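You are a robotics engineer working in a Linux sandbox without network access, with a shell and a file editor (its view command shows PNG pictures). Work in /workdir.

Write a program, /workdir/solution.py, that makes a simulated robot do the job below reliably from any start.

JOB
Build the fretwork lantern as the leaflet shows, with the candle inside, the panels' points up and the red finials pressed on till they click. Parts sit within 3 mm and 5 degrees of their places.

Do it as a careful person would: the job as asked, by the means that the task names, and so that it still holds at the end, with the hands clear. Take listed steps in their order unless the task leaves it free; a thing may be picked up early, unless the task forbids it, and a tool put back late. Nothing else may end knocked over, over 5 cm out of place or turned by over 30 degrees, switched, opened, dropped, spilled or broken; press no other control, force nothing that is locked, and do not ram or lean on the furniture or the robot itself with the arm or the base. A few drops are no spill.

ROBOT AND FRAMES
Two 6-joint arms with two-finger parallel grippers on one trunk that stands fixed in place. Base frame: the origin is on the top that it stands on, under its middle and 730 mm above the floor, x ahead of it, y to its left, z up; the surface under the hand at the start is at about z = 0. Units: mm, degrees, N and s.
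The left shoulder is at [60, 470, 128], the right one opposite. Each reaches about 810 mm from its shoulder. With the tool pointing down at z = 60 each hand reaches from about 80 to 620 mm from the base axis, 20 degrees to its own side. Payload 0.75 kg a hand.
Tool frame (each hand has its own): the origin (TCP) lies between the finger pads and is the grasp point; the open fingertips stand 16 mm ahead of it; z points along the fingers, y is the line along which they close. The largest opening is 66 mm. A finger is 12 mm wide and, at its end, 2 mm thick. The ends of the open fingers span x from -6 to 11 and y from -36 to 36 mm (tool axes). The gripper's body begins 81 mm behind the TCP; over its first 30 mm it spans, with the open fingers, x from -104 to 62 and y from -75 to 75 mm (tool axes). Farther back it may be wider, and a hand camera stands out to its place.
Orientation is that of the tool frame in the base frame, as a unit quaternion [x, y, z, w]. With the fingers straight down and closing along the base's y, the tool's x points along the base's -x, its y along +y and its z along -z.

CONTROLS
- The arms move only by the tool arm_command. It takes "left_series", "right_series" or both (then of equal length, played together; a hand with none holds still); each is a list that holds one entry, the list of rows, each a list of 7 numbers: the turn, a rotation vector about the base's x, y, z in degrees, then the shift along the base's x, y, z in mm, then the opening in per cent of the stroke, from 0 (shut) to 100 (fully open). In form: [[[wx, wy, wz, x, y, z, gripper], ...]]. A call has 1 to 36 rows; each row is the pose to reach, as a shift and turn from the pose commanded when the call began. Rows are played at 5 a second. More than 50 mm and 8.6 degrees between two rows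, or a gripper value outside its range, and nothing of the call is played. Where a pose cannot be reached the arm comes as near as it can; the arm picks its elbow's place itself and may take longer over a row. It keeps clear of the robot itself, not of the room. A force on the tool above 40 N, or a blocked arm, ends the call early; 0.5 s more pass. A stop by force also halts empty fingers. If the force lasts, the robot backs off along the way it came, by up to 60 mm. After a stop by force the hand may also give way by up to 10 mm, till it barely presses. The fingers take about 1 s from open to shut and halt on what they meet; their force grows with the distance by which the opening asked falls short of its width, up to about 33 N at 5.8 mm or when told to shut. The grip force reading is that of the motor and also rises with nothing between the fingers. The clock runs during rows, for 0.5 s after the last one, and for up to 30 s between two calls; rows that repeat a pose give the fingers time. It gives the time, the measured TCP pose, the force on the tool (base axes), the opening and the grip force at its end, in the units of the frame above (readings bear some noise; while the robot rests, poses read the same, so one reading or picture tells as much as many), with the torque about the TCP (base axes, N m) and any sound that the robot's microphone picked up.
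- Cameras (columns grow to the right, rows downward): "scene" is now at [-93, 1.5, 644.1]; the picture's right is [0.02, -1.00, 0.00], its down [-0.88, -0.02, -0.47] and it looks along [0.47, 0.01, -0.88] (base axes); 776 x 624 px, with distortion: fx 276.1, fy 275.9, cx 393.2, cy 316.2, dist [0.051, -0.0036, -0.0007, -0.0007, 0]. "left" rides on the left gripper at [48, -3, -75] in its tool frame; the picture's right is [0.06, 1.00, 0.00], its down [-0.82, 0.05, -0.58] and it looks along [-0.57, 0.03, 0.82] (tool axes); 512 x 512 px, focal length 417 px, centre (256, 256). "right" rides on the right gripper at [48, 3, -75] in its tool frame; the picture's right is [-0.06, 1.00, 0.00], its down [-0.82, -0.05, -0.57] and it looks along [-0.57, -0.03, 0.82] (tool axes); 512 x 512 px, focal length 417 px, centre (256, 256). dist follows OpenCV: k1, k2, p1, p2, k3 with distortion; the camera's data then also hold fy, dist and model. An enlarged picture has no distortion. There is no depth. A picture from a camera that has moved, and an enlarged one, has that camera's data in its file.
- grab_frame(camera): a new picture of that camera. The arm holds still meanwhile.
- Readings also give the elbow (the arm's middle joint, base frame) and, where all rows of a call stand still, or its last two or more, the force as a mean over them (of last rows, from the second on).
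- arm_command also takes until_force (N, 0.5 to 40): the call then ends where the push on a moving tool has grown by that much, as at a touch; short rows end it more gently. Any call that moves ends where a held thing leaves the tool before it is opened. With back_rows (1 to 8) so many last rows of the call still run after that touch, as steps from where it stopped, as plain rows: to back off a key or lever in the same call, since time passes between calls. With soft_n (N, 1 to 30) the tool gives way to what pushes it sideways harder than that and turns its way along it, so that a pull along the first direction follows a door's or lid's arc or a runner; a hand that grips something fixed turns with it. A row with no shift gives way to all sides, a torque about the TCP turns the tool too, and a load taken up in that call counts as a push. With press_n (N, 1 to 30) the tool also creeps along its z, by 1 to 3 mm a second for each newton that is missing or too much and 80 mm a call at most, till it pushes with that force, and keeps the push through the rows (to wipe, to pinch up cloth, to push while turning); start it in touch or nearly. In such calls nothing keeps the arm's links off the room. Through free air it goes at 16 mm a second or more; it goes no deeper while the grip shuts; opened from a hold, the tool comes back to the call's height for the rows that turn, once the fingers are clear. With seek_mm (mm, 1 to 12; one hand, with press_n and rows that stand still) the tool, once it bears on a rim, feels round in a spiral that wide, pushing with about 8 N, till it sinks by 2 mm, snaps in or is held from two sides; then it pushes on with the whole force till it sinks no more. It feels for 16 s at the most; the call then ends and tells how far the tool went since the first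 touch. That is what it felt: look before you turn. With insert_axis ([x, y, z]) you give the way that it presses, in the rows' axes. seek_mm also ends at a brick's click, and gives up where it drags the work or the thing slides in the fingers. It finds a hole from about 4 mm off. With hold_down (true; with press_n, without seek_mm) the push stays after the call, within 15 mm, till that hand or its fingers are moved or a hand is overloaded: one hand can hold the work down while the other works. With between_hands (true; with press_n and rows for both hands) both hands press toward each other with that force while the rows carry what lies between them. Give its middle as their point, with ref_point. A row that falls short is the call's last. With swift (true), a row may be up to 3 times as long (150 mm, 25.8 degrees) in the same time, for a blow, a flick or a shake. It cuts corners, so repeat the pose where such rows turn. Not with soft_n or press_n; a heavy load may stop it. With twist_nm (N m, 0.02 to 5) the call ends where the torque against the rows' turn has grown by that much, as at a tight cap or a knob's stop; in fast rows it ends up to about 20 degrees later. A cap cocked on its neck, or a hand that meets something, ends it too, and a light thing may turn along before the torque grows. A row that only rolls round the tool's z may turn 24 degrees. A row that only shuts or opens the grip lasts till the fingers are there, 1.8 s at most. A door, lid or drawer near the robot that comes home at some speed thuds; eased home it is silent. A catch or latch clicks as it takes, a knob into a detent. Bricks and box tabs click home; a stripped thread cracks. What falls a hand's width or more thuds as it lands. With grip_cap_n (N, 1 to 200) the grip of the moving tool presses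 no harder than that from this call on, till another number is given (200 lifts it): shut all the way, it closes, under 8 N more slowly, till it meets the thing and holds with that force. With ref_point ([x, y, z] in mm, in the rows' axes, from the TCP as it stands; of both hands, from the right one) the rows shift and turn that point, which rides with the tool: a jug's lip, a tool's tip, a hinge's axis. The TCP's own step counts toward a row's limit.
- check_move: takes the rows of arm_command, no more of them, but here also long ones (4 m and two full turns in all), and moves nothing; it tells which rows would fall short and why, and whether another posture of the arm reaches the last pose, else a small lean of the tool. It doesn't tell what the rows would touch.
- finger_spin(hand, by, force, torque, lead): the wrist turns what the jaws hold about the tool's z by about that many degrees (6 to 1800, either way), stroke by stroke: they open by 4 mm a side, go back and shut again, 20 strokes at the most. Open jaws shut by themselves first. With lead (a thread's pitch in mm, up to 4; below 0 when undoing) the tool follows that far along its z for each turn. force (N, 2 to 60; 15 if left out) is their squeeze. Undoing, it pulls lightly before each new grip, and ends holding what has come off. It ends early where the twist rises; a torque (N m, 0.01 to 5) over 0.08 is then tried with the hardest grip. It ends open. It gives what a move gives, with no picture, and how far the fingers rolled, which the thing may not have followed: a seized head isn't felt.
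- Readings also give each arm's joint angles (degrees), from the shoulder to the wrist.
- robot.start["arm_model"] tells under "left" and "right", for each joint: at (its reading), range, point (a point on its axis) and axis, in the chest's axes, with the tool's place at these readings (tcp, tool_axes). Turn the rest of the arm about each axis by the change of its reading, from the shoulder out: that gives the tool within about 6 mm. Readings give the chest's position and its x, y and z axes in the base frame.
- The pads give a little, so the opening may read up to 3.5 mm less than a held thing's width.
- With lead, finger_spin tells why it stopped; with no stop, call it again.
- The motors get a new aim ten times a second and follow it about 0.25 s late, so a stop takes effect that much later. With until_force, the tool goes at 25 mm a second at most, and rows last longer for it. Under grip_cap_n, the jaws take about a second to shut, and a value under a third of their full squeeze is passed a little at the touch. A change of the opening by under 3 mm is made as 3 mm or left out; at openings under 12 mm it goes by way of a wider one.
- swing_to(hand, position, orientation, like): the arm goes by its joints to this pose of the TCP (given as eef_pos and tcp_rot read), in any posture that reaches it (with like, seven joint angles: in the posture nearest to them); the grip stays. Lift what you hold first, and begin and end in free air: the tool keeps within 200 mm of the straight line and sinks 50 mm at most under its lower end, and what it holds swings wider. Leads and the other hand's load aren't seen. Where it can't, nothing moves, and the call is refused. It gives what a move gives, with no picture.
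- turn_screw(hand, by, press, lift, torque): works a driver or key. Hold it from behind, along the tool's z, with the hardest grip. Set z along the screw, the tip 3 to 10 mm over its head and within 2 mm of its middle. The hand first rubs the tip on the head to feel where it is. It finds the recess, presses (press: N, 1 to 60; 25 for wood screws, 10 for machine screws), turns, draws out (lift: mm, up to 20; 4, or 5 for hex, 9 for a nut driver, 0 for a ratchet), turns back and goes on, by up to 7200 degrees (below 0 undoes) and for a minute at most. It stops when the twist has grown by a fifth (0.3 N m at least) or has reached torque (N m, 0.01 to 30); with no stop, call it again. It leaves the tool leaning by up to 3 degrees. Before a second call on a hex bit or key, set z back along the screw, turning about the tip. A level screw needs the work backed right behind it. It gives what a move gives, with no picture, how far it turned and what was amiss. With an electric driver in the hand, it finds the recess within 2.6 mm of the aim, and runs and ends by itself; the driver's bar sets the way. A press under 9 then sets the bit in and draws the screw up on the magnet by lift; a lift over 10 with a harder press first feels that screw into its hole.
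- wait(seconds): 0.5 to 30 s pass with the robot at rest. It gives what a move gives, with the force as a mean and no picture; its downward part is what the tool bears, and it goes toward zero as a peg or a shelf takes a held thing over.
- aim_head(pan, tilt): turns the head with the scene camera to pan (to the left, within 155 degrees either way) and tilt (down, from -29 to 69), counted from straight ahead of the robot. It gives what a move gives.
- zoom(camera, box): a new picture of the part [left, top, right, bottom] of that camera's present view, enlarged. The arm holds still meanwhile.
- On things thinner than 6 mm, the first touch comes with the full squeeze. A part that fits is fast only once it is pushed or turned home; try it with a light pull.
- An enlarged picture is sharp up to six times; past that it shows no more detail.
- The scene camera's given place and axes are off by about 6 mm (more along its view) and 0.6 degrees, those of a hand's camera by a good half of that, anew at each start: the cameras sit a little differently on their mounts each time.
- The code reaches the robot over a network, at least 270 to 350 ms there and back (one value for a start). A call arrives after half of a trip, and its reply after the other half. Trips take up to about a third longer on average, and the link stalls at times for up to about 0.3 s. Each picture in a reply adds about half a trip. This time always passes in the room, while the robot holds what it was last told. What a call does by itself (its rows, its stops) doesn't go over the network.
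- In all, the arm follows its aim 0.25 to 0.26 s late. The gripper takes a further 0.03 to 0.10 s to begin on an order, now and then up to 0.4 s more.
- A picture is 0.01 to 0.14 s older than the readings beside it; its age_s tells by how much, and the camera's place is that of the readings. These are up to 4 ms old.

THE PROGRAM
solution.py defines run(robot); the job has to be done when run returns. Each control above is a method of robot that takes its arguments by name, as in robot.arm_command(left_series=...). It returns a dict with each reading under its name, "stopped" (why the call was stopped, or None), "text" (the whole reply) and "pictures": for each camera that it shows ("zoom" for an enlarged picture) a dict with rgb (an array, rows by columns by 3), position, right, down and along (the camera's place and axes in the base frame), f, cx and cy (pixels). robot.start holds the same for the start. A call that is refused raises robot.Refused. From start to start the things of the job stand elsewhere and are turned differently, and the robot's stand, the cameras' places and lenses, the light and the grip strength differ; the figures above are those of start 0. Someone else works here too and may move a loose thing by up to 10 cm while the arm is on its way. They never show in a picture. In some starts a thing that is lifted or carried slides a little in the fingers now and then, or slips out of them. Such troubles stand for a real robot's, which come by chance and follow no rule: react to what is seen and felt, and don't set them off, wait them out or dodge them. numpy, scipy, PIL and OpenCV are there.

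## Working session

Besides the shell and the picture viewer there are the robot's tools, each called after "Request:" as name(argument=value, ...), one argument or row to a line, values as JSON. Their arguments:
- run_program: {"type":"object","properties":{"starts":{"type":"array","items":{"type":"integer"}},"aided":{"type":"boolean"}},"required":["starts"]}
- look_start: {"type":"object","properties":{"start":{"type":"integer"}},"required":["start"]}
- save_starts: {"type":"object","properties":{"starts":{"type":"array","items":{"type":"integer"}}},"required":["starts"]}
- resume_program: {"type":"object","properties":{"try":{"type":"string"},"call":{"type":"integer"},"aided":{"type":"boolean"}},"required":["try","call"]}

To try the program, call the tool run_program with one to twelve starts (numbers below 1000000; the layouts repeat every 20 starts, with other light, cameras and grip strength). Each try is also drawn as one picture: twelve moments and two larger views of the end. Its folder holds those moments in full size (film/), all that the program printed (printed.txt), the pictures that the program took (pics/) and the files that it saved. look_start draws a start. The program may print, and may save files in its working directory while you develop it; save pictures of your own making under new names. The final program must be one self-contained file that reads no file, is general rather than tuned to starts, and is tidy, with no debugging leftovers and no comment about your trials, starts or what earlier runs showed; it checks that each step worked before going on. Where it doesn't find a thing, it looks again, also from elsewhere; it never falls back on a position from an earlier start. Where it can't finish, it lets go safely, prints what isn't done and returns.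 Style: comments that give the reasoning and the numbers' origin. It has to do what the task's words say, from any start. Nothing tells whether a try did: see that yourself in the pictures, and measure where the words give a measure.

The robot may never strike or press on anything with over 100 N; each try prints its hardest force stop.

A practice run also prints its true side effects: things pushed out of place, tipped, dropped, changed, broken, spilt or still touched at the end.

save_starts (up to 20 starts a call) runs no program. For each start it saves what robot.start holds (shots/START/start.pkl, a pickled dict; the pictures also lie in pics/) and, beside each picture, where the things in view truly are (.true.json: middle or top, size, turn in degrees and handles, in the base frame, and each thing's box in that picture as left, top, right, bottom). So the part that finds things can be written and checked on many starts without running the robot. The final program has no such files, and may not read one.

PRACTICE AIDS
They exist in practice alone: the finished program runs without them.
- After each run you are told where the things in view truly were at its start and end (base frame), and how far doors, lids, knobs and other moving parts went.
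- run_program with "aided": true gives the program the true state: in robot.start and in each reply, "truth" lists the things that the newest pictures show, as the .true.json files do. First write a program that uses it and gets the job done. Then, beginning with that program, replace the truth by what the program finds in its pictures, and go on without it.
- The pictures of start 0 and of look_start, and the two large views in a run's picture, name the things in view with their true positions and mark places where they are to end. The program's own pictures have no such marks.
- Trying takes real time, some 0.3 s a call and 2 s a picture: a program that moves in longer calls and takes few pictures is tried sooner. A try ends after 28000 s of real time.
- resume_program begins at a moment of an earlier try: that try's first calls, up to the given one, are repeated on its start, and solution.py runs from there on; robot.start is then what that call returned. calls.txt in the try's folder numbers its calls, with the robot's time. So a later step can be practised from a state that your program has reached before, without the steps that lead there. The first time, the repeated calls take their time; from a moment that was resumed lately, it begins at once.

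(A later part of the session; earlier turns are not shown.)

```bash
cd /workdir && cat src/d_fit.py && sed -n 1,209p src/c_parts.py
```

```text
# ----------------------------------------------------------------------------
# Pictures, and fitting a shape's edges to them.
# ----------------------------------------------------------------------------
class View:
    """A picture without distortion, and the pose of its camera (x right, y down, z along)."""

    def __init__(self, picture):
        self.rgb = picture["rgb"]
        self.smooth = cv2.GaussianBlur(self.rgb.astype(np.float32), (0, 0), 0.7)
        axes = np.c_[picture["right"], picture["down"], picture["along"]]
        self.pose = frame(picture["position"], Rotation.from_matrix(axes).as_matrix())
        self.f = picture["f"]
        # The given centre counts from the picture's corner, array indices from the first pixel's middle.
        self.centre = np.array([picture["cx"], picture["cy"]]) - 0.5
        self.size = np.array(self.rgb.shape[1::-1])
        self.tool = frame()     # the pose of the hand that the camera rides on
        self.screens = []       # the parts of the robot that are in the picture

    def correct(self, C):
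        """Moves the camera, and the robot with it."""
        self.pose, self.tool = C @ self.pose, C @ self.tool
        self.screens = [(solid, C @ T) for solid, T in self.screens]

    @property
    def eye(self):
        return self.pose[:3, 3]

    def project(self, points):
        c = apply(inv(self.pose), points)
        return self.centre + self.f * c[..., :2] / np.maximum(c[..., 2:], 1e-3)

    def ray(self, pixel):
        xy = (np.asarray(pixel, float) - self.centre) / self.f
        return np.concatenate([xy, np.ones_like(xy[..., :1])], axis=-1) @ self.pose[:3, :3].T

    def on_level(self, pixel, z):
        d = self.ray(pixel)
        return self.eye + d * (z - self.eye[2]) / np.minimum(d[..., 2:], -1e-3)

    def shows(self, points, border=3):
        uv = self.project(points)
        return ((uv > border) & (uv < self.size - 1 - border)).all(axis=-1)

    def colours(self, uv):
        uv = np.asarray(uv, np.float32)
        grid = uv.reshape(uv.shape[0], -1, 2)
        out = cv2.remap(self.smooth, grid[..., 0], grid[..., 1], cv2.INTER_LINEAR, borderMode=cv2.BORDER_REPLICATE)
        return out.reshape(*uv.shape[:-1], 3)


def warmth(rgb):
    """Every part of the kit is redder than it is blue; the table, the leaflet and the robot are not."""
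    return (rgb[..., 0] - rgb[..., 2]) / (rgb[..., 0] + rgb[..., 2] + 12.0)


class Matches:
    """For each visible edge sample of a shape: the likeliest picture edges along its normal."""
    PEAKS = 4

    def __init__(self, view, shape, T, others, spread):
        rows = shape.seen_from(apply(inv(T), view.eye))
        points = apply(T, rows[:, :3])
        along = view.project(points + 0.01 * rows[:, 3:6] @ T[:3, :3].T) - view.project(points)
        depth = (points - view.eye) @ view.pose[:3, 2]
        keep = view.shows(points) & (depth > 10)
        keep &= np.linalg.norm(along, axis=1) * depth / (0.01 * view.f) > 0.08     # not seen end-on
        keep[keep] = ~(hidden(view.eye, points[keep], shape.placed(T), -0.12)
                       | hidden(view.eye, points[keep], others, 0.4)
                       | hidden(view.eye, points[keep], view.screens, 0.0))
        self.rows, self.points, depth = rows[keep], points[keep], depth[keep]
        self.count = len(self.rows)
        if not self.count:
            return
        along = unit(along[keep])
        self.normal = np.c_[-along[:, 1], along[:, 0]]      # to the edge's right, away from the material
        self.uv = view.project(self.points)
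        self.scale = view.f / depth                         # pixels per mm
        slant = ((self.uv - view.centre) / view.f * self.normal).sum(axis=1)
        pull = np.c_[self.normal, -slant] @ view.pose[:3, :3].T * self.scale[:, None]
        self.jacobian = np.c_[pull, np.radians(np.cross(self.points - T[:3, 3], pull))]
        self.doubt = np.sqrt(((self.jacobian @ spread) ** 2).sum(axis=1))
        self._find_peaks(view, along, int(np.clip(2.5 * np.percentile(self.doubt, 90) + 4, 5, 90)))

    def _find_peaks(self, view, along, reach):
        steps = np.arange(-reach - 2, reach + 3, dtype=float)
        line = self.uv[:, None] + steps[None, :, None] * self.normal[:, None]
        profile = sum(view.colours(line + k * along[:, None]) for k in (-1.5, 0, 1.5)) / 3
        change = (profile[:, 2:] - profile[:, :-2]) / 2
        steep = np.linalg.norm(change, axis=2)
        before, here, after = steep[:, :-2], steep[:, 1:-1], steep[:, 2:]
        inner, outer = profile[:, :-4], profile[:, 4:]
        # Contrast is taken relative to the brightness; 4 % a pixel is about what wood grain gives.
        contrast = here / (np.linalg.norm(profile[:, 2:-2], axis=2) + 40)
        strength = contrast ** 2 / (contrast ** 2 + 0.035 ** 2)
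        strength *= (here > before) & (here >= after)
        strength *= np.maximum(warmth(inner), warmth(outer)) > 0.07
        strength *= (self.rows[:, 6, None] != Shape.RIM) | (outer.sum(axis=2) < inner.sum(axis=2))
        inside = ((line[:, 2:-2] > 1) & (line[:, 2:-2] < view.size - 2)).all(axis=2)
        strength *= inside
        offset = steps[2:-2] + 0.5 * (before - after) / np.minimum(before - 2 * here + after, -1e-6) * (strength > 0)
        near = np.exp(-0.5 * (offset / (2 * self.doubt[:, None] + 3)) ** 2)
        best = np.argsort(-strength * near, axis=1)[:, :self.PEAKS]
        self.offset = np.take_along_axis(offset, best, axis=1)
        self.strength = np.take_along_axis(strength, best, axis=1)


class Fit:
    """A fitted pose, its covariance, and the share of the visible edges that were found in the picture."""

    def __init__(self, pose, covariance, support, count):
        self.pose, self.covariance, self.support, self.count = pose, covariance, support, count

    @property
    def sigma(self):
        return np.sqrt(np.diag(self.covariance))

    @property
    def merit(self):
        """For choosing among fits: edges found count for it, and edges missed count double against it."""
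        return self.count * (3 * self.support - 2)


def fit_pose(views, shape, guess, sigma, others=(), tries=1500):
    """The pose near guess at which the shape's edges lie on the pictures' edges.

    sigma says how far off the guess may be: six standard deviations (shift, turn) or a covariance.
    Many poses drawn from that spread are scored first, since a part's edges run close beside
    one another and a plain descent would settle on the wrong one.
    """
    prior = np.diag(np.square(sigma, dtype=float)) if np.ndim(sigma) == 1 else np.array(sigma)
    stiffness, root = np.linalg.inv(prior), np.linalg.cholesky(prior)
    rng = np.random.default_rng(0)
    T, result = guess, Fit(guess, prior, 0.0, 0)
    for share, draws in ((1.0, tries), (0.35, tries // 3), (0.08, 0), (0.02, 0)):
        found = [m for m in (Matches(v, shape, T, others, share * root) for v in views) if m.count]
        if sum(m.count for m in found) < 6:
            return Fit(guess, prior, 0.0, 0)
        J, offset, strength, doubt, scale, rows = (
            np.concatenate([getattr(m, k) for m in found])
            for k in ("jacobian", "offset", "strength", "doubt", "scale", "rows"))
        weight = rows[:, 7]
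        sharp = np.hypot(0.55, 0.1 * scale)         # pixels: blur, and 0.1 mm for the model
        moved = difference(T, guess)

        def agreement(d, width):
            miss = offset - (d @ J.T)[..., None]
            return strength * np.exp(-0.5 * (miss / width[:, None]) ** 2)

        def score(d, width):
            far = np.einsum("...i,ij,...j", d + moved, stiffness, d + moved)
            return agreement(d, width).max(axis=-1) @ weight - 0.004 * weight.sum() * far

        def descend(d, widths):
            for width in widths:
                agree = agreement(d, width)
                total = agree.sum(axis=1)
                target = (agree * offset).sum(axis=1) / (total + 1e-9)
                # Neighbouring samples share their errors, so about three count as one.
                w = weight * total / (total + 0.3) / width ** 2 / 3
                H = J.T @ (J * w[:, None]) + stiffness
                d = np.linalg.solve(H, J.T @ (w * target) - stiffness @ moved)
            return d, H

        starts = np.zeros((1, 6))
        if draws:
            drawn = (rng.standard_normal((draws, 6)) @ (share * root).T).astype(np.float32)
            marks = np.concatenate([score(part, np.hypot(sharp, 0.25 * doubt))
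                                    for part in np.array_split(drawn, 1 + draws // 200)])
            starts = np.vstack([starts, drawn[np.argsort(-marks)[:10]]])
        widths = [np.hypot(sharp, k * doubt) for k in (0.25, 0.25, 0.15, 0.1, 0.05, 0, 0, 0)]
        d, H = max((descend(d, widths) for d in starts), key=lambda r: score(r[0], sharp))
        T = nudged(T, d)
        hits = (np.abs(offset - (J @ d)[:, None]) < 2 * sharp[:, None]) & (strength > 0.25)
        result = Fit(T, np.linalg.inv(H), float(hits.any(axis=1) @ weight / weight.sum()), len(weight))
    return result



# ----------------------------------------------------------------------------
# The kit's parts, measured in close-up pictures. Each part's origin is the middle of the
# face that it stands on; a post's is the middle of its shoulder, above the tenon.
# ----------------------------------------------------------------------------
PITCH = 46.0            # from the lantern's axis to a post's, along each side
FOOT_TOP = 22.0
RECESS_RADIUS, RECESS_DEPTH = 23.45, 4.8
TENON, POST_BODY, PIN = 16.0, 105.0, 21.0
PANEL_HALF, PANEL_HEIGHT = 40.5, 104.0
ROOF_THICK, ROOF_HOLE = 10.0, 26.4
FINIAL_HEIGHT = 24.0
CORNERS = square(PITCH)


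def make_foot():
    s = Shape()
    s.outline(square(63.55), FOOT_TOP - 0.45, step=6, weight=0.5)
    s.outline(square(63.7), 0.45, step=8, weight=0.3)
    for corner in CORNERS:
        s.outline(square(6.05, corner)[::-1], FOOT_TOP, step=2, kind=Shape.RIM)
    s.circle(RECESS_RADIUS, FOOT_TOP, step=4, weight=0.7)
    s.add_solid(box((-63.5, 63.5), (-63.5, 63.5), (0.5, FOOT_TOP - 0.5)))
    return s


def make_post():
    """The grooves, 5 mm wide and deep, are in the faces towards -x and -y."""
    s = Shape()
    h, w, floor = 9.88, 2.5, -5.0       # the rounded corners show 0.1 mm inside the 20 mm square
    section = [(h, h), (-h, h), (-h, w), (floor, w), (floor, -w), (-h, -w), (-h, -h),
               (-w, -h), (-w, floor), (w, floor), (w, -h), (h, -h)]
    for z in (0.2, POST_BODY - 0.2):
        s.outline(section, z, step=1.5)
    for x, y in section:
        if max(abs(x), abs(y)) == h:
            s.line((x, y, 0), (x, y, POST_BODY), step=5)
    s.outline(square(6), -TENON, step=2)
    for x, y in square(6):
        s.line((x, y, -TENON), (x, y, 0))
    s.lathe([(3.5, POST_BODY - 1), (3.5, POST_BODY + PIN - 2), (2.0, POST_BODY + PIN)], creases=[2], step=1.5)
    for x, y in (((floor, h), (floor, h)), ((-h, h), (w, h)), ((w, h), (-h, h)), ((-h, -w), (-h, -w))):
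        s.add_solid(box(x, y, (0.2, POST_BODY - 0.2)))
    s.add_solid(box((-6, 6), (-6, 6), (-TENON, 0.2)))
    return s


def make_panel():
    s = Shape()
    rim = [(PANEL_HALF * i, 2 * j) for i, j in square(1)]
    for z in (0, PANEL_HEIGHT):
        for a, b in zip(rim, rim[1:] + rim[:1]):        # seen from above, only the short edges tell where it ends
            s.line((*a, z), (*b, z), step=3 if a[1] == b[1] else 0.5)
    for x, y in rim:
        s.line((x, y, 0), (x, y, PANEL_HEIGHT), step=4)
    s.add_solid(box((-PANEL_HALF, PANEL_HALF), (-2, 2), (0, PANEL_HEIGHT)))
    return s


def make_roof():
    s = Shape()
    s.outline(square(61.65), ROOF_THICK - 0.45, step=6, weight=0.5)
    s.outline(square(61.65), 0.45, step=8, weight=0.3)
    for corner in CORNERS:
        s.circle(4.05, ROOF_THICK, corner, step=1.5, kind=Shape.RIM)
    s.circle(ROOF_HOLE, ROOF_THICK, step=4)
    s.add_solid(box((-61.6, 61.6), (-61.6, 61.6), (0.5, ROOF_THICK - 0.5)))
    return s


def make_cup():
    s = Shape()
    s.lathe([(22.0, 0), (22.85, 1), (22.85, 14)], creases=[0, 2])
    s.circle(20.8, 14, step=2)
    return s


def make_candle():
    s = Shape()
    s.lathe([(17.4, 0), (18.85, 2), (18.85, 34.2), (16.5, 38)], creases=[0, 3])
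    return s


def make_finial():
    """Its glossy underside mirrors what it stands on."""
    s = Shape()
    s.lathe([(8.7, 0), (8.7, 3), (10.5, 4.7), (11, 6.8), (11, 16.3), (9.6, 20.8), (5.3, FINIAL_HEIGHT)],
            creases=[0], step=1.0, faint=(4.7, 6.8))
    return s


def make_cowl():
    s = Shape()
    s.lathe([(24.7, 0), (25.8, 2), (25.8, 7)], creases=[0], step=3)
    s.lathe([(30.95, 7), (30.95, 9), (24.3, 15.7), (16.9, 19.3), (7.5, 22)], creases=[1], step=3)
    s.lathe([(7.5, 20), (7.5, 36), (4, 39)], creases=[1, 2], step=1.5)
    return s


class Rest:
    """A way for a part to stand or lie: its pose, the yaws worth trying, how far off its height and its tilt may be,
    and the piece of rack round it, if any."""

    def __init__(self, R, z, yaws, height=0.8, tilt=1.0, rack=None):
        self.pose, self.yaws, self.rack = frame([0, 0, z], R), list(yaws), rack
        turn = 0.5 * (self.yaws[1] - self.yaws[0]) if len(self.yaws) > 1 else 0.1
        self.sigma = [4.0, 4.0, height, tilt, tilt, turn]


class Kind:
    """What is known of one sort of part.

    tone is its colour against the table's: the logarithms of red to green, of blue to green, and of red.
    core are points spread through its body. rests begin with the one that the kit is laid out in.
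    turns are the turns about its axis that leave it the same.
    holds are the ways to take it, and it is width wide between the fingers; waist is the height at which
    it can be pinched from any side.
    seats are its places in the foot's frame. Its tips come to them first, entry before it is home,
    and the fingers let go of it proud above them.
    """

    def __init__(self, name, shape, tone, core, rests, turns, holds, width, seats, entry,
                 tips=((0, 0, 0),), proud=0.0, waist=None):
        self.name, self.shape, self.tone, self.core = name, shape, np.float32(tone), np.array(core)
        self.rests, self.turns, self.holds, self.width, self.waist = rests, list(turns), holds, width, waist
        self.seats, self.entry, self.tips, self.proud = seats, entry, np.array(tips, float), proud
        self.count, self.round = len(seats), len(self.turns) > 4
        self.opening = width + 14.0         # the fingers pass 7 mm from it on either side
        self.cloud = np.vstack([solid.surface(7.0) for solid, _ in shape.solids])
        self.radius = lengths(self.cloud[:, :2]).max()
        self.standing = next((rest for rest in rests if np.allclose(rest.pose, frame())), None)
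        # A part that has fallen may also lean on something.
        if self.round:
            self.leanings = [Rest(T[:3, :3], T[2, 3] + 2, range(0, 360, 45), 4.0, 12.0)
                             for T in map(self.tipped, range(30, 180, 30))]
        else:
            self.leanings = [Rest(rest.pose[:3, :3], rest.pose[2, 3] + 8, rest.yaws, 8.0, 8.0)
                             for rest in rests if not rest.rack]

    def tipped(self, tilt):
        """The part's pose on the table, tipped over by so many degrees."""
        return frame(-(self.cloud @ rot_y(tilt)[2]).min() * UP, rot_y(tilt))

    def rights_itself(self, tilt):
        """Whether the part falls back on its base when it is let go of at this tilt, with 3 mm to spare."""
        points, middle = self.cloud @ rot_y(tilt).T, rot_y(tilt) @ self.core.mean(axis=0)
        return tilt == 0 or points[points[:, 2].argmin(), 0] > middle[0] + 3


FLAT, ON_SIDE, ON_HEAD = np.eye(3), rot_y(90), rot_y(180)
QUARTERS, TWELFTHS, ALL_ROUND = range(0, 360, 90), range(0, 360, 30), range(0, 360, 15)
LEANS = (0, 10, -10, 20, -20, 30, -30, 38, -38, 45, -45, 51, 56)    # beyond these the hand meets the table
EAVES = FOOT_TOP + POST_BODY
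PLATE = np.vstack([ring(34, 0, n=8), [(*c, 0) for c in square(55) + [(56, 0), (0, 56), (-56, 0), (0, -56)]]])


def four(*place):
    return [frame(R=rot_z(a)) @ frame(place) for a in QUARTERS]


def reaching(point, bearings=(0,), leans=LEANS, price=0.0):
    """Holds in which the fingertips reach to a point of the part, with the hand's camera at these bearings.
    They reach as far down as they can, since a part may slide in the fingers."""
    return [(point, bearing, lean, price + (lean / 22) ** 2) for lean in leans for bearing in bearings]


# The foot and the roof are wider than the fingers open, so they are pinched between their edge and their hole.
FOOT = Kind("foot", make_foot(), (0.46, -0.28, 0.3), PLATE + 20 * UP,
            rests=[Rest(FLAT, 0, range(0, 90, 10), height=2.5)], turns=QUARTERS,
            holds=reaching((0, (64 + RECESS_RADIUS) / 2, FOOT_TOP - 4.0), (0, 180), LEANS[:7]),
            width=64 - RECESS_RADIUS, seats=[frame()], entry=0.0)
CUP = Kind("cup", make_cup(), (0.42, -0.76, 0.1), np.vstack([ring(17, 7, n=8), ring(7, 4, n=4)]),
           rests=[Rest(FLAT, 0, [0]), Rest(ON_SIDE, 23, TWELFTHS), Rest(ON_HEAD, 14, [0])], turns=ALL_ROUND,
           holds=reaching((0, 0, 4.0)), width=46.0, waist=7.0,
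           seats=[frame([0, 0, FOOT_TOP - RECESS_DEPTH])], entry=RECESS_DEPTH, proud=1.5)
CANDLE = Kind("candle", make_candle(), (0.58, -0.6, 0.6), np.vstack([ring(13, z, n=6) for z in (6, 32)]),
              rests=[Rest(FLAT, 0, [0]), Rest(ON_SIDE, 19, TWELFTHS), Rest(ON_HEAD, 39, [0], 2.0, 4.0)],
              turns=ALL_ROUND, holds=reaching((0, 0, 15.0)), width=38.0, waist=19.0,
              seats=[frame([0, 0, FOOT_TOP - RECESS_DEPTH + 3])], entry=11.0)
POST = Kind("post", make_post(), (0.23, -0.17, 0.38),
            [(x, y, z) for z in (5, 35, 70, 100) for x, y in square(6.5)] + [(0, 0, 115)],
            rests=[Rest(FLAT, 20, TWELFTHS, rack=box((-27, 27), (-27, 27), (-20, -0.5)))]
            + [Rest(ON_SIDE @ rot_z(a), 10, range(0, 360, 15)) for a in QUARTERS]
            + [Rest(FLAT, TENON, TWELFTHS)],
            turns=[0], holds=reaching((0, 0, 76.0), QUARTERS), width=20.0, waist=70.0,
            seats=four(PITCH, PITCH, FOOT_TOP), entry=TENON, tips=[(0, 0, -TENON)])
# A panel stands in its rack with the point of its fretwork up. Its holds are those that fit between two posts.
PANEL = Kind("panel", make_panel(), (0.4, -0.29, -0.4), [(x, 0, z) for x in (-35, 0, 35) for z in (25, 50, 75, 99)],
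             rests=[Rest(FLAT, 4, range(0, 180, 12), 1.5, 2.0, rack=box((-51, 51), (-28, 28), (-4, 16))),
                    Rest(rot_x(90), 2, range(0, 360, 12))], turns=(0, 180),
             holds=reaching((-15, 0, 72.0), leans=(0, -10, -20)) + reaching((-15, 0, 60.0), leans=[-10], price=0.1)
             + reaching((-15, 0, 82.0), leans=(-20, -30, -38), price=0.5) + reaching((-4, 0, 72.0), leans=[10], price=0.5),
             width=4.0, seats=four(0, PITCH, FOOT_TOP), entry=POST_BODY, tips=[(-PANEL_HALF, 0, 0), (PANEL_HALF, 0, 0)])
ROOF = Kind("roof", make_roof(), (0.46, -0.28, 0.3), PLATE + 8 * UP,
            rests=[Rest(FLAT, 12, range(0, 90, 10), 3.0, 2.0, rack=box((-50, 50), (-50, 50), (-12, -7))),
                   Rest(FLAT, 0, range(0, 90, 10), 4.0, 4.0)], turns=QUARTERS,
            holds=[hold for z, price in ((-3.0, 0), (1.5, 2))
                   for hold in reaching((0, (62 + ROOF_HOLE) / 2, z), (0, 180), LEANS[:7], price)],
            width=62 - ROOF_HOLE, seats=[frame([0, 0, EAVES])], entry=PIN, tips=[(*c, 0) for c in CORNERS])
FINIAL = Kind("finial", make_finial(), (1.2, 0.17, 0.35), np.vstack([ring(6, z, n=4) for z in (6, 17)]),
              rests=[Rest(FLAT, 0, [0]), Rest(ON_SIDE, 11, TWELFTHS), Rest(ON_HEAD, 24, [0])], turns=ALL_ROUND,
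              holds=reaching((0, 0, 2.5)), width=22.0, waist=11.0,
              seats=four(PITCH, PITCH, EAVES + ROOF_THICK), entry=PIN - ROOF_THICK, proud=1.8)
COWL = Kind("cowl", make_cowl(), (0.35, -0.62, 0.1), np.vstack([ring(24, 10, n=8), ring(13, 17, n=4), [(0, 0, 30)]]),
            rests=[Rest(FLAT, 0, [0]), Rest(rot_y(131), 29.5, TWELFTHS, 1.5, 3.0)],       # upset, it lies on knob and rim
            turns=ALL_ROUND, holds=reaching((0, 0, 22.0)), width=15.0, waist=32.0,
            seats=[frame([0, 0, EAVES + ROOF_THICK - 7])], entry=7.0)
KIT = (FOOT, CUP, CANDLE, POST, PANEL, ROOF, FINIAL, COWL)      # in the leaflet's order
```

```bash
cd /workdir && cat dev/lg && grep -n "checkpoint\|TROUBLE" runs/037_start50/log.txt | head -40; grep -n "checkpoint\|TROUBLE" runs/037_start25/log.txt | head -40; cat dev/common.py | head -120; cat dev/t_run.py
```

```text
#!/bin/bash
# lg RUN START from to [all]: log lines between call numbers
f=/workdir/runs/$1_start$2/log.txt
awk -v a=${3:-0} -v b=${4:-99999} '$1>=a && $1<=b' $f | { if [ -z "$5" ]; then grep -v "settle\|guides\|found\|checkpoint"; else cat; fi; } | sed -E 's/ +/ /g; s/\[ /[/g' | cut -c1-200
19:42 128 checkpoint find_foot0
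37:49 128 checkpoint find_kit0
45:81 221 checkpoint place_foot0
57:104 263 checkpoint install1
71:128 311 checkpoint install2
83:152 362 checkpoint install3
95:176 407 checkpoint install4
107:199 449 checkpoint install5
123:230 514 checkpoint install6
142:259 581 checkpoint install7
160:284 638 checkpoint install8
181:310 697 checkpoint install9
199:338 761 TROUBLE the lantern isn't where it was
200:347 765 TROUBLE the lantern is not to be seen
211:373 825 TROUBLE the panel can't be put in its place as it is held
213:382 829 TROUBLE the panel can't be put in its place as it is held
240:434 936 TROUBLE the lantern isn't where it was
241:443 940 TROUBLE the lantern is not to be seen
242:452 950 TROUBLE the lantern is not to be seen
243:461 962 TROUBLE the lantern is not to be seen
19:33 88 checkpoint find_foot0
37:40 88 checkpoint find_kit0
56:110 310 checkpoint place_foot0
68:135 356 checkpoint install1
81:156 394 checkpoint install2
96:189 466 checkpoint install3
116:234 557 checkpoint install4
128:257 604 checkpoint install5
142:285 658 checkpoint install6
161:312 715 TROUBLE the lantern isn't where it was
163:321 719 TROUBLE the panel can't be put in its place as it is held
184:366 817 TROUBLE neither arm can bring the panel to its place
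185:376 824 TROUBLE neither arm can bring the panel to its place
186:385 832 TROUBLE neither arm can bring the panel to its place
187:394 839 TROUBLE neither arm can bring the panel to its place
188:403 847 TROUBLE neither arm can bring the panel to its place
189:412 854 TROUBLE neither arm can bring the panel to its place
# ---- development helpers ----
import pickle,time,sys,os
np.set_printoptions(precision=2,suppress=True,linewidth=200)
class Counted:
    def __init__(s,robot,n=0): s.__dict__.update(r=robot,n=n,start=robot.start,Refused=robot.Refused,clock=0.)
    def __getattr__(s,k):
        def call(**a):
            s.n+=1; r=getattr(s.r,k)(**a); s.clock=r.get('clock',s.clock)
            odd=[l for l in r['text'].split('\n') if not l.startswith(('left_','right_','chest','head','clock','left joints allow','right joints allow','stops so far'))] if k not in('zoom','grab_frame') else []
            if odd or r['stopped']: log('   !',k,r['stopped'],odd)
            s.last=r
            return r
        return call
ROBOT=[None]
def log(*a):
    with open('log.txt','a') as f: print('%d %.0f'%(ROBOT[0].n,ROBOT[0].clock),*a,file=f)
class Pk(pickle.Pickler):
    def persistent_id(s,o):
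        if isinstance(o,Counted): return 'robot'
        if isinstance(o,Kind): return o.name
        if isinstance(o,Rest): return [(k.name,i) for k in KIT for i,r in enumerate(k.rests+k.leanings) if r is o][0]
        if isinstance(o,type) and o.__name__ in globals() and globals()[o.__name__] is o: return '#'+o.__name__
class Un(pickle.Unpickler):
    def persistent_load(s,i):
        K={k.name:k for k in KIT}
        return ROBOT[0] if i=='robot' else (K[i[0]].rests+K[i[0]].leanings)[i[1]] if isinstance(i,tuple) else globals()[i[1:]] if i[0]=='#' else K[i]
def checkpoint(job,name):
    with open('cp_%s.pkl'%name,'wb') as f: Pk(f).dump((ROBOT[0].n,job))
    log('checkpoint',name)
def begin(robot,cls):
    ROBOT[0]=Counted(robot)
    if robot.start['clock']>0:
        n,job=Un(open(open('/workdir/dev/resume.txt').read().strip(),'rb')).load(); ROBOT[0].n=n
        return job
    return cls(ROBOT[0])
def brief(T): return np.r_[T[:3,3],to_rotvec(T[:3,:3])].round(1).tolist()
_overview=overview
def overview(robot):
    v=_overview(robot); pickle.dump(dict(rgb=cv2.imencode('.png',v.rgb)[1],position=v.pose[:3,3],right=v.pose[:3,0],down=v.pose[:3,1],along=v.pose[:3,2],f=v.f,cx=v.centre[0]+.5,cy=v.centre[1]+.5),open('ov%d.pkl'%ROBOT[0].n,'wb')); return v
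_fit_pose=fit_pose
FITS=[]
_vi=View.__init__
def _v(self,p):
    _vi(self,p); self.n=ROBOT[0].n
View.__init__=_v
DRAW=[True]
def fit_pose(views,shape,guess,sigma,others=(),tries=1500):
    f=_fit_pose(views,shape,guess,sigma,others,tries)
    if views[0].rgb.shape[1]<1000:
        name=next((k.name for k in KIT if k.shape is shape),'lantern'); each=[]
        for v in views:
            m=Matches(v,shape,f.pose,others,np.eye(6)*1e-3)
            if not m.count: each.append('-'); continue
            hit=((np.abs(m.offset)<2*np.hypot(.55,.1*m.scale)[:,None])&(m.strength>.25)).any(axis=1)
            each.append('%d:%d/%d'%(v.n,hit.sum(),m.count))
            if not DRAW[0] or (name=='lantern' and np.ndim(sigma)==1 and sigma[2]<.1): continue
            if not hasattr(v,'drawn'): v.drawn=cv2.resize(v.rgb,None,fx=1.5,fy=1.5,interpolation=cv2.INTER_CUBIC)
            for u,h in zip(m.uv,hit): cv2.circle(v.drawn,tuple(int(x) for x in np.round(((u+.5)*1.5-.5)*16)),16,(0,255,255) if h else (255,0,255),-1,cv2.LINE_AA,4)
            os.makedirs('fit',exist_ok=True); cv2.imwrite('fit/%04d.jpg'%v.n,v.drawn[...,::-1])
        with open('fits.txt','a') as o: print(views[0].n,name,'%.2f'%f.support,*each,'moved',difference(f.pose,guess),'sd',f.sigma,file=o)
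    return f
_play=Arm.play
def _p(self,aims):
    try: _play(self,aims)
    finally:
        with open('plays.txt','a') as f: print(ROBOT[0].n,self.side,*self.aim.round(3),*self.q.round(3),*self.reply[self.name+'_wrist_force'],*self.reply[self.name+'_torque'],file=f)
Arm.play=_p
def run(robot):
    job=begin(robot,Job)
    try: job.build()
    finally:
        job.finish(); log('END cpu',time.process_time())
```

```bash
cd /workdir && dev/lg 037 50 311 340 all; echo; dev/lg 037 25 286 314 all; cat dev/cp.py; cat src/b_shape.py | sed -n 1,149p | grep -n "def \|class " ; cat src/a_geom.py | grep -n "def "
```

```text
312 706 seen 1.0 [0.63 1.45 -1.22 0.46 1.01 -0.53]
314 711 settle [0.36 0.22 0.45] [0.03 -0.11 0.14] [-0.03 -0.08 0. -0.06 -0.02 0.14]
317 716 hold [-0.49 2.79 0.08 -1.18 -0.24 -0.45] 3.0
321 727 guides [0.31 -0.17 0.2 -0.15]
321 727 try 0 miss [-2.21 -0.44 25.35] 25.7 turn [0.69 0.29 -0.32] F [1.3, -5.4, 2.2] reg [-0.55 0.38 -0.46]
321 727 settle [-2.21 -0.44 -1.65] [0.62 0.28 -0.35] [0.19 0.77 -1.07 0.09 0.89 -0.43]
322 731 settle [0.98 2.49 2.3 ] [-0.08 0. 0.3 ] [-0.19 -0.51 0.41 0. 0.06 0.11]
324 736 settle [-1.92 0.75 1.43] [0.22 0.15 -0.05] [0.14 0.05 -0.4 0.06 0.61 -0.09]
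325 738 settle [-0.19 -0.42 1.07] [-0.01 -0.16 -0.14] [0.11 0.02 -0.21 -0.14 0.11 -0.09]
330 745 guides [2.18 -1.13 0.22 -0.22]
330 745 try 1 miss [1.87 1.04 -3.69] -3.5 turn [-0.44 0.4 -1.03] F [0.2, 1.9, 1.7] reg [-0.83 0.05 -0.26]
331 749 lower 87 0.0 [7.47 -0.23 92.77 -0.58 -0.67 0.44] [2.2, -0.3, 1.9]
333 749 looked 95.5
334 754 lower 87 8.0 [12.1 0.83 90.29 -1.28 -0.91 0.84] [2.8, 0.3, 2.2]
335 758 lower 59 0.0 [5.26 0.14 60.93 -0.29 -0.36 0.4 ] [1.3, -0.7, 1.8]
336 761 lower 31 0.0 [6.22 -3.92 46.19 -1.59 -1.11 0.18] [1.4, -0.2, 9.7]
338 761 TROUBLE the lantern isn't where it was

287 664 seen 0.98 [1.05 2.29 -1.06 0.37 -0.05 0.37]
289 670 settle [0.55 -3.19 0.7 ] [-0.27 -0.12 0. ] [0.31 0.19 -0.35 0.11 -0.07 0.27]
290 671 settle [-0.68 -1.35 2.02] [-0.13 -0. -0.05] [0.2 -0.19 -0.2 0.11 0.33 0.07]
294 678 hold [-0.11 -0.06 0.01 0.18 0.03 0.05] 3.1
297 685 guides [0.42 -0.36 -0.42 -0.22]
297 685 try 0 miss [-0.56 -1.01 31.12] 31.4 turn [0.42 0.22 0.09] F [-0.8, 5.5, -3.8] reg [-0.23 0.28 0.28]
297 685 settle [-0.56 -1.01 4.12] [0.37 0.18 0.11] [0.08 2.35 -5.16 -0.08 3.22 -0.22]
298 689 settle [-0.07 0.01 -7.51] [0.66 0.23 -0.34] [-0.01 0.32 0.88 0.06 -0.54 -0.27]
300 694 settle [-0.57 1.71 -2.37] [0.22 0.08 -0.12] [-0.01 -0.42 1.16 0.03 -0.52 -0.06]
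301 696 settle [-0.13 0.52 -1.88] [-0.04 -0. -0.04] [-0.01 -0.42 1.1 0.03 -0.72 0.04]
305 701 guides [-0.35 0.26 -0.33 -0.17]
305 701 try 1 miss [2.39 -2.79 -3.08] -2.7 turn [-0.45 -0.4 0.26] F [0.3, -3.1, 3.2] reg [-0.49 -0.08 0.51]
306 706 lower 88 0.0 [2.12 -3.82 98.67 -1.66 -0.59 0.14] [-0.8, -1.9, 5.9]
308 706 SLID 0.93 [-0.2 0.1 0.58 -1.95 -3.66 0.11]
308 706 looked 99.9
309 711 lower 88 8.0 [-3.71 -2.98 86.74 -0.76 -0.29 -0.39] [-0.3, -0.3, 4.9]
310 715 lower 60 0.0 [-3.99 -4.31 71.63 -1.57 -0.39 -0.42] [-3.1, 2.2, 4.7]
312 715 TROUBLE the lantern isn't where it was
exec(open('/workdir/dev/load.py').read())
def brief(T): return np.r_[T[:3,3],yaw_of(T)].round().astype(int).tolist()
def log(*a): print(*a)
class Un(pickle.Unpickler):
    def persistent_load(s,i):
        K={k.name:k for k in KIT}
        return None if i=='robot' else (K[i[0]].rests+K[i[0]].leanings)[i[1]] if isinstance(i,tuple) else globals()[i[1:]] if i[0]=='#' else K[i]
    def find_class(s,m,n):
        return globals()[n] if n in globals() and isinstance(globals()[n],type) and m not in('numpy','builtins') and not m.startswith('numpy') else super().find_class(m,n)
def cp(path): return Un(open(path,'rb')).load()[1]
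def pic(R,n):
    a=cv2.imread(R+'fit/%04d.jpg'%n); s=lambda im:cv2.resize(im,(32,32),interpolation=cv2.INTER_AREA).astype(float)
    fs=sorted(glob.glob(R+'pics/*.png')); fs=[f for f in fs if n-20<int(f.split('/')[-1].split('_')[0])<n*1.4+20]
    return min(fs,key=lambda f:np.abs(s(cv2.imread(f))-s(a)).mean())
5:class Solid:
8:    def __init__(self, corners):
14:    def surface(self, step):
23:    def hides(self, eye, points, margin):
33:    def distance(self, points):
38:def box(x, y, z):
42:def ring(radius, z, centre=(0, 0), n=12):
47:class Shape:
55:    def __init__(self):
60:    def _add(self, points, directions, kind, weight):
64:    def line(self, a, b, step=3.0, kind=EDGE, weight=1.0):
70:    def outline(self, corners, z, **how):
74:    def circle(self, radius, z, centre=(0, 0), step=3.0, kind=EDGE, weight=1.0):
79:    def lathe(self, profile, creases=(), step=2.0, faint=()):
86:    def add_solid(self, solid):
89:    def joined(self, other, T):
100:    def placed(self, T):
103:    def seen_from(self, eye):
113:def outline_of(profile, creases, step, eye):
139:def hidden(eye, points, solids, margin):
147:def square(half, centre=(0, 0)):
15:def rot_x(a):
20:def rot_y(a):
25:def rot_z(a):
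30:def from_rotvec(v):
34:def to_rotvec(R):
38:def frame(p=(0, 0, 0), R=None):
46:def inv(T):
50:def apply(T, points):
54:def shifted(T, d):
60:def nudged(T, d):
65:def difference(A, B):
70:def spread_about(pivot, T, sigma):
78:def norm(v):
82:def lengths(v):
86:def unit(v):
90:def wrap(a, period=360.0):
94:def yaw_of(T):
98:def tilt_of(T):
102:def upright(T):
107:def apart(A, B):
112:def pointing(yaw, lean=0.0, roll=0.0):
```

```bash
cd /workdir && cat dev/entries.py; python3 dev/entries.py panel runs/037_* runs/036_* | cut -c1-170 | head -90
```

```text
import re,glob,sys,numpy as np
np.set_printoptions(precision=1,suppress=True,linewidth=200)
num=lambda s:[float(x) for x in re.findall(r'-?\d+\.?\d*(?:e-?\d+)?',s)]
want=sys.argv[1]; rows=[]
for f in sorted(sum([glob.glob('/workdir/runs/%s_*/log.txt'%r) for r in sys.argv[2:]],[])):
    L=open(f).read().split('\n'); kind=None
    for i,l in enumerate(L):
        m=re.match(r'\d+ \d+ (\w+) (direct|RELAY|ASIDE) (\w+)',l)
        if m: kind=m.group(1); yaw=num(l)[-1]; lean=int(l.split('lean')[1].split()[0]); arm=m.group(3)
        if kind==want and ' try ' in l and int(l.split()[3])>0:
            v=num(l.split('miss')[1]); nxt=[x for x in L[i+1:i+3] if x][:1]
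            c,s=np.cos(np.radians(yaw)),np.sin(np.radians(yaw))
            ok=bool(nxt) and ' lower ' in nxt[0]
            dev=[];j=i+1
            while ok and j<len(L) and not re.search('left at|TROUBLE|direct',L[j]):
                if ' lower ' in L[j]: w=num(L[j].split('lower')[1]); dev.append((np.hypot(w[2],w[3]),w[4]-w[0],w[-1]))
                j+=1
            rows.append((f.split('/')[-2],l.split()[0],arm,lean,ok,v[0]*c+v[1]*s,-v[0]*s+v[1]*c,v[2],v[3],v[6],v[9],np.max(dev,axis=0) if dev else np.zeros(3),'TROUBLE' in L[min(j,len(L)-1)] and ok))
A=[r for r in rows if r[4]]; print(len(A),'accepted',len(rows)-len(A),'rejected')
for name,k in (('along',5),('across',6),('zmax',8),('yaw',9),('F',10)): print(name,np.percentile([r[k] for r in A],[0,2,5,25,50,75,95,98,100]))
print('lower lateral/lag/F',*[np.percentile([r[11][k] for r in A],[50,75,90,95,98,100]) for k in range(3)])
for r in A:
    if r[-1] or r[11][0]>3 or r[11][1]>4.5 or np.hypot(r[5],r[6])>1.8: print(*r[:4],np.array(r[5:11]),r[11],r[-1])
R=[r for r in rows if not r[4]]
if R:
    for name,k in (('along',5),('across',6),('zmax',8),('F',10)): print('rej',name,np.percentile([r[k] for r in R],[0,5,25,50,75,95,100]))
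0 accepted 0 rejectedTraceback (most recent call last):
  File "/workdir/dev/entries.py", line 20, in <module>
    for name,k in (('along',5),('across',6),('zmax',8),('yaw',9),('F',10)): print(name,np.percentile([r[k] for r in A],[0,2,5,25,50,75,95,98,100]))
                                                                                       ~~~~~~~~~~~~~^^^^^^^^^^^^^^^^^^^^^^^^^^^^^^^^^^^^^^^^^^^^^^
    return _quantile_unchecked(
        a, q, axis, out, overwrite_input, method, keepdims, weights)
    return _ureduce(a,
                    func=_quantile_ureduce_func,
    ...<5 lines>...
                    overwrite_input=overwrite_input,
                    method=method)
    r = func(a, **kwargs)
    result = _quantile(arr,
                       quantiles=q,
    ...<2 lines>...
                       out=out,
                       weights=wgt)
    slices_having_nans = np.isnan(arr[-1, ...])
                                  ~~~^^^^^^^^^
IndexError: index -1 is out of bounds for axis 0 with size 0
```

```bash
cd /workdir && python3 dev/entries.py panel 037 036 034 033 2>&1 | cut -c1-170 | head -60; ls runs | sed 's/_start.*//' | uniq -c | tail -12
```

```text
50 accepted 18 rejected
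along [-3.2 -2.5 -2.  -1.  -0.1  0.7  1.7  1.9  3.5]
across [-2.3 -1.7 -1.5 -0.6 -0.3  0.5  1.2  1.7  2.1]
zmax [-13.4  -9.6  -8.2  -5.3  -4.3  -3.4  -2.3  -2.1  -2.1]
yaw [-1.1 -1.  -0.5 -0.1 -0.   0.1  0.4  0.5  0.5]
F [-2.1 -2.  -1.6 -0.4  0.1  0.8  1.6  1.9  3.2]
lower lateral/lag/F [ 1.9  2.2  3.5  5.1  7.8 12.1] [ 1.9  2.4  5.   7.6 11.7 15.2] [3.  4.3 6.5 8.4 9.1 9.7]
037_start13 251 left 10 [-2.5 -2.3 -5.9 -4.4  0.4 -0.9] [3.7 2.8 9.1] False
037_start25 305 left 10 [ 3.5 -1.2 -3.1 -2.7  0.3  3.2] [ 5.9 11.6  5.9] True
037_start37 359 left 10 [-2.1 -0.3 -2.6 -2.2 -0.4 -0.3] [1.6 1.6 1.7] False
037_start39 403 left 10 [-1.9  1.3 -2.2 -2.1 -0.5  0.2] [1.6 0.8 2.4] False
037_start42 277 left 10 [-1.  -0.6 -5.  -4.8 -0.2  0.6] [4.1 5.4 6.5] False
037_start42 338 left 10 [-0.7  0.4 -4.9 -4.7  0.2 -0.3] [3.5 5.6 9. ] False
037_start42 373 left 0 [ 1.9  0.5 -3.  -3.  -0.  -0.2] [1.3 1.4 3.7] False
037_start43 333 left 10 [ 1.9 -0.4 -2.7 -2.4  0.4  0.8] [1.2 1.  4.3] False
037_start47 398 left 10 [-1.  -0.7 -6.4 -6.3 -0.3  0.2] [3.  1.4 3.3] False
037_start49 578 left 10 [-0.7 -0.  -3.6 -3.5  0.5  0.9] [1.7 4.9 0.2] False
037_start49 666 left 10 [-1.4  1.7 -3.3 -3.2  0.1  0. ] [2.  0.4 1.2] False
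037_start50 330 left 20 [-1.6 -1.5 -3.7 -3.5 -1.   1.7] [12.1 15.2  9.7] True
037_start50 427 left 10 [ -3.2   2.1 -15.3 -13.4  -0.1   1.9] [7.7 9.3 4.2] True
037_start8 308 left 0 [-1.4 -1.7 -2.7 -2.5  0.5  0. ] [1.7 1.6 6.5] False
rej along [-2.8 -2.7 -1.5 -0.9  0.4  1.2  2.3]
rej across [-2.7 -2.1  1.   1.6  1.9  2.8  3.5]
rej zmax [-1.3 -0.8 -0.4  0.1  0.5  1.3  2.8]
rej F [1.7 2.  2.6 3.5 4.8 7.2 7.8]
      3 027
     10 028
      1 029
     10 030
      1 031
     12 032
      1 033
      1 034
     12 035
      2 036
     12 037
```

```bash
cd /workdir && for f in runs/03[2567]_*/log.txt; do awk -v f=$f '/ cup direct/{c=1; lean=$8; n=0} c&&/ hold /{h=$0; sub(/.*hold/,"",h)} c&&/ try /{n++; m=$0} c&&(/ lower /||/TROUBLE/){sub(/.*miss/,"",m); sub(/turn.*/,"",m); print substr(f,6,12), lean, h, n, m; c=0}' $f; done | sed -E 's/ +/ /g' | column -t | head -50; dev/lg 037 49 85 125 all
```

```text
94 255 calibrated [250.1, 42.4, 0.1, -0.0, -0.1, -104.9] [-0.67 -0.28 0.46 0.01 0.04 -0.07] [13, 14] [-0.61 -0.31 0.22 1.38 1.45 -0.5 0.96 0.64 1.59 0.22 0.13 -0. 0.43 1.81 0.71] [-0.3 0.05 -0.06 1.15
94 255 checkpoint place_foot0
94 255 cup direct left 0.7 lean 0 [410.1, 56.7, -0.1, -0.1, 0.7, -45.0] [250.1, 42.4, 18.8, -0.0, -0.0, -59.9]
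96 262 seen 0.97 [0.24 1.05 -0.06 -0.53 -0.74 0. ]
98 268 settle [-1.71 1.3 -2.32] [0.33 0.34 -0. ] [0.03 0.07 0.34 0.04 0.06 0.02]
99 270 settle [1.66 -1.66 0.56] [-0.31 -0.34 -0.1 ] [0. 0.12 -0.34 -0.06 -0.24 -0.08]
103 276 hold [-2.3 -0.6 -2.39 -0.25 -0.59 0.21] 44.4
106 281 try 0 miss [1.3 -1.8 10.49] 10.5 turn [-0.25 0.02 0.03] F [-0.5, 0.3, -1.6] reg [0.29 1.05 -0.44]
107 285 settle [-0.67 0.94 0.85] [0.23 0.01 0.11] [0.07 -0.12 0.03 -0.09 0.3 0.22]
108 287 settle [-0.46 0.61 0.84] [0.14 -0.03 0.12] [0.06 -0.12 0.03 -0.09 0.2 0.22]
112 292 try 1 miss [-0.27 -0.41 -0.31] -0.3 turn [-0.44 0.07 -0.24] F [-1.5, 4.0, 2.6] reg [0.18 0.84 -0.18]
114 297 settle [-0.03 -1.84 -0.4 ] [-0.05 -0.01 -0.24] [0.09 0.3 -0.43 0.02 0.08 -0.16]
115 299 settle [0.9 0.6 -1.88] [0.17 0.09 -0.02] [-0.14 0.25 -0.03 0.02 -0.02 -0.16]
119 304 try 2 miss [1.58 -0.81 -0.39] -0.4 turn [-0.56 -0.26 -0.1 ] F [-1.2, 2.1, 5.0] reg [0.11 0.82 -0.11]
121 310 settle [0.26 0.3 -2.4 ] [0.22 -0.01 -0.12] [0. 0.29 0. -0.1 -0.1 -0.07]
122 312 settle [-0.83 0.98 -0.97] [0.28 0.22 -0.04] [0. 0.09 0.05 0.1 0.2 -0.07]bash: column: command not found
```

```bash
cd /workdir && for f in runs/03[2567]_*/log.txt; do awk -v f=$f '/ cup direct/{c=1; lean=$8; n=0} c&&/ hold /{h=$0; sub(/.*hold/,"",h); split(h,a,/[][ ]+/); h=a[2]" "a[4]} c&&/ try /{n++; m=$0} c&&(/ lower /||/TROUBLE/){sub(/.*miss/,"",m); sub(/turn.*/,"",m); print substr(f,6,11), lean, h, n, m; c=0}' $f; done | sed -E 's/ +/ /g; s/_start/_/' | paste - - | head -50; dev/lg 037 49 100 330 | grep " try " | sed -E 's/turn.*F/F/; s/reg.*//' | awk '{print $4,$6,$7,$8,$(NF)}' | paste - - - -
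```

```text
032_10 30 0.69 -0.2 2 [ 0.05 0.34 -3.03] -3.0 	032_13 10 0.23 -0.68 2 [ 0.32 0.13 -3.7 ] -3.7 
032_20 0 -1.32 -1.67 5 [ 0.13 0.37 -2.27] -2.3 	032_21 30 0.33 0.05 2 [-0.2 0.22 -3.26] -3.3 
032_25 0 -0.37 -0.78 2 [-0.15 0.64 -3.1 ] -3.1 	032_31 0 1.8 -0.29 2 [ 0.46 -0.94 -2.97] -3.0 
032_34 10 0.56 -0.47 2 [-0.9 -0.37 -3.39] -3.4 	032_36 0 0.56 -0.21 3 [-0.34 -0.55 -2.11] -2.1 
032_37 0 -1.13 0.01 16 [ 0.27 0.1 -1.22] -1.2 	032_39 10 0.19 0. 2 [ 0.24 0.56 -3.63] -3.6 
032_6/ 30 -0.17 -0.53 2 [ 0.21 0.94 -3.24] -3.2 	032_8/ 30 0.05 1.2 2 [-0.75 -0.2 -3.99] -4.0 
036_6/ 30 -0.21 -0.22 2 [-0. -0.54 -3.2 ] -3.2 	037_13 10 0.6 -0.04 2 [-0.02 -0.54 -3.74] -3.7 
037_25 0 -0.67 -0.64 2 [-0.38 -0.36 -3.29] -3.3 	037_37 0 -0.1 -0.65 2 [ 0.5 -0.37 -2.46] -2.5 
037_39 10 0.62 -0.45 2 [-0.02 0.17 -3.19] -3.2 	037_41 30 -0.66 -0.29 2 [ 0.36 -0.1 -3.04] -3.0 
037_42 10 -1.71 -1.53 2 [ 0.61 0.74 -2.49] -2.5 	037_43 20 0.33 -0.37 2 [ 0.12 0.26 -3.22] -3.2 
037_44 30 -1.28 -0.06 2 [ 0.37 0.59 -3.79] -3.8 	037_47 0 1.59 0.1 3 [ 0.38 -0.25 -3.52] -3.5 
037_49 0 -2.3 -2.39 16 [-0.09 0.74 -0.54] -0.5 	037_49 0 0.42 -0.27 2 [ 0.98 -0.4 -2.55] -2.6 
037_50 30 -0.33 -0.25 2 [ 0.18 0.03 -3.31] -3.3 	037_8/ 30 -0.33 -0.78 2 [-0.8 0.18 -3.19] -3.2 
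0 [1.3 -1.8 10.49] -1.6]	1 [-0.27 -0.41 -0.31] 2.6]	2 [1.58 -0.81 -0.39] 5.0]	3 [0.48 -0.61 -0.47] 6.1]
4 [0.09 0.18 -0.49] 5.3]	5 [0.16 0.24 -0.49] 6.1]	6 [-0.49 0.23 -0.57] 3.6]	7 [0.83 0.13 -0.55] 2.8]
8 [0.76 -0.3 -0.48] 2.1]	9 [0.45 0.06 -0.55] 2.4]	10 [0.73 -0.48 -0.51] 3.4]	11 [-0.59 0.05 -0.61] 4.0]
12 [-0.57 0.38 -0.47] 1.8]	13 [0.64 -0.67 -0.45] 3.1]	14 [-0.6 -0.14 -0.4 4.2]	15 [-0.09 0.74 -0.54] 3.3]
0 [1.09 -2.1 12.31] 0.0]	1 [2.08 -0.88 -0.62] 4.0]	2 [0.72 -1.02 -0.5 5.2]	3 [0.84 -0.09 -0.57] 4.0]
4 [-1.34 0.01 -0.51] 3.9]	5 [0.65 0.37 -0.65] 3.6]	6 [-0.39 -0.72 -0.48] 1.7]	7 [0.1 -0.27 -0.55] 4.4]
8 [0.69 0.1 -0.61] 2.3]	9 [0.3 0.38 -0.61] 4.2]	10 [0.21 0.21 -0.66] 5.4]	11 [-0.15 0.08 -0.73] 2.5]
12 [0.08 -0.83 -0.47] 3.4]	13 [-0.36 -0.01 -0.73] 4.4]	14 [-0.33 -0.05 -0.53] 3.0]	15 [0.32 -0.34 -0.42] 6.3]
```

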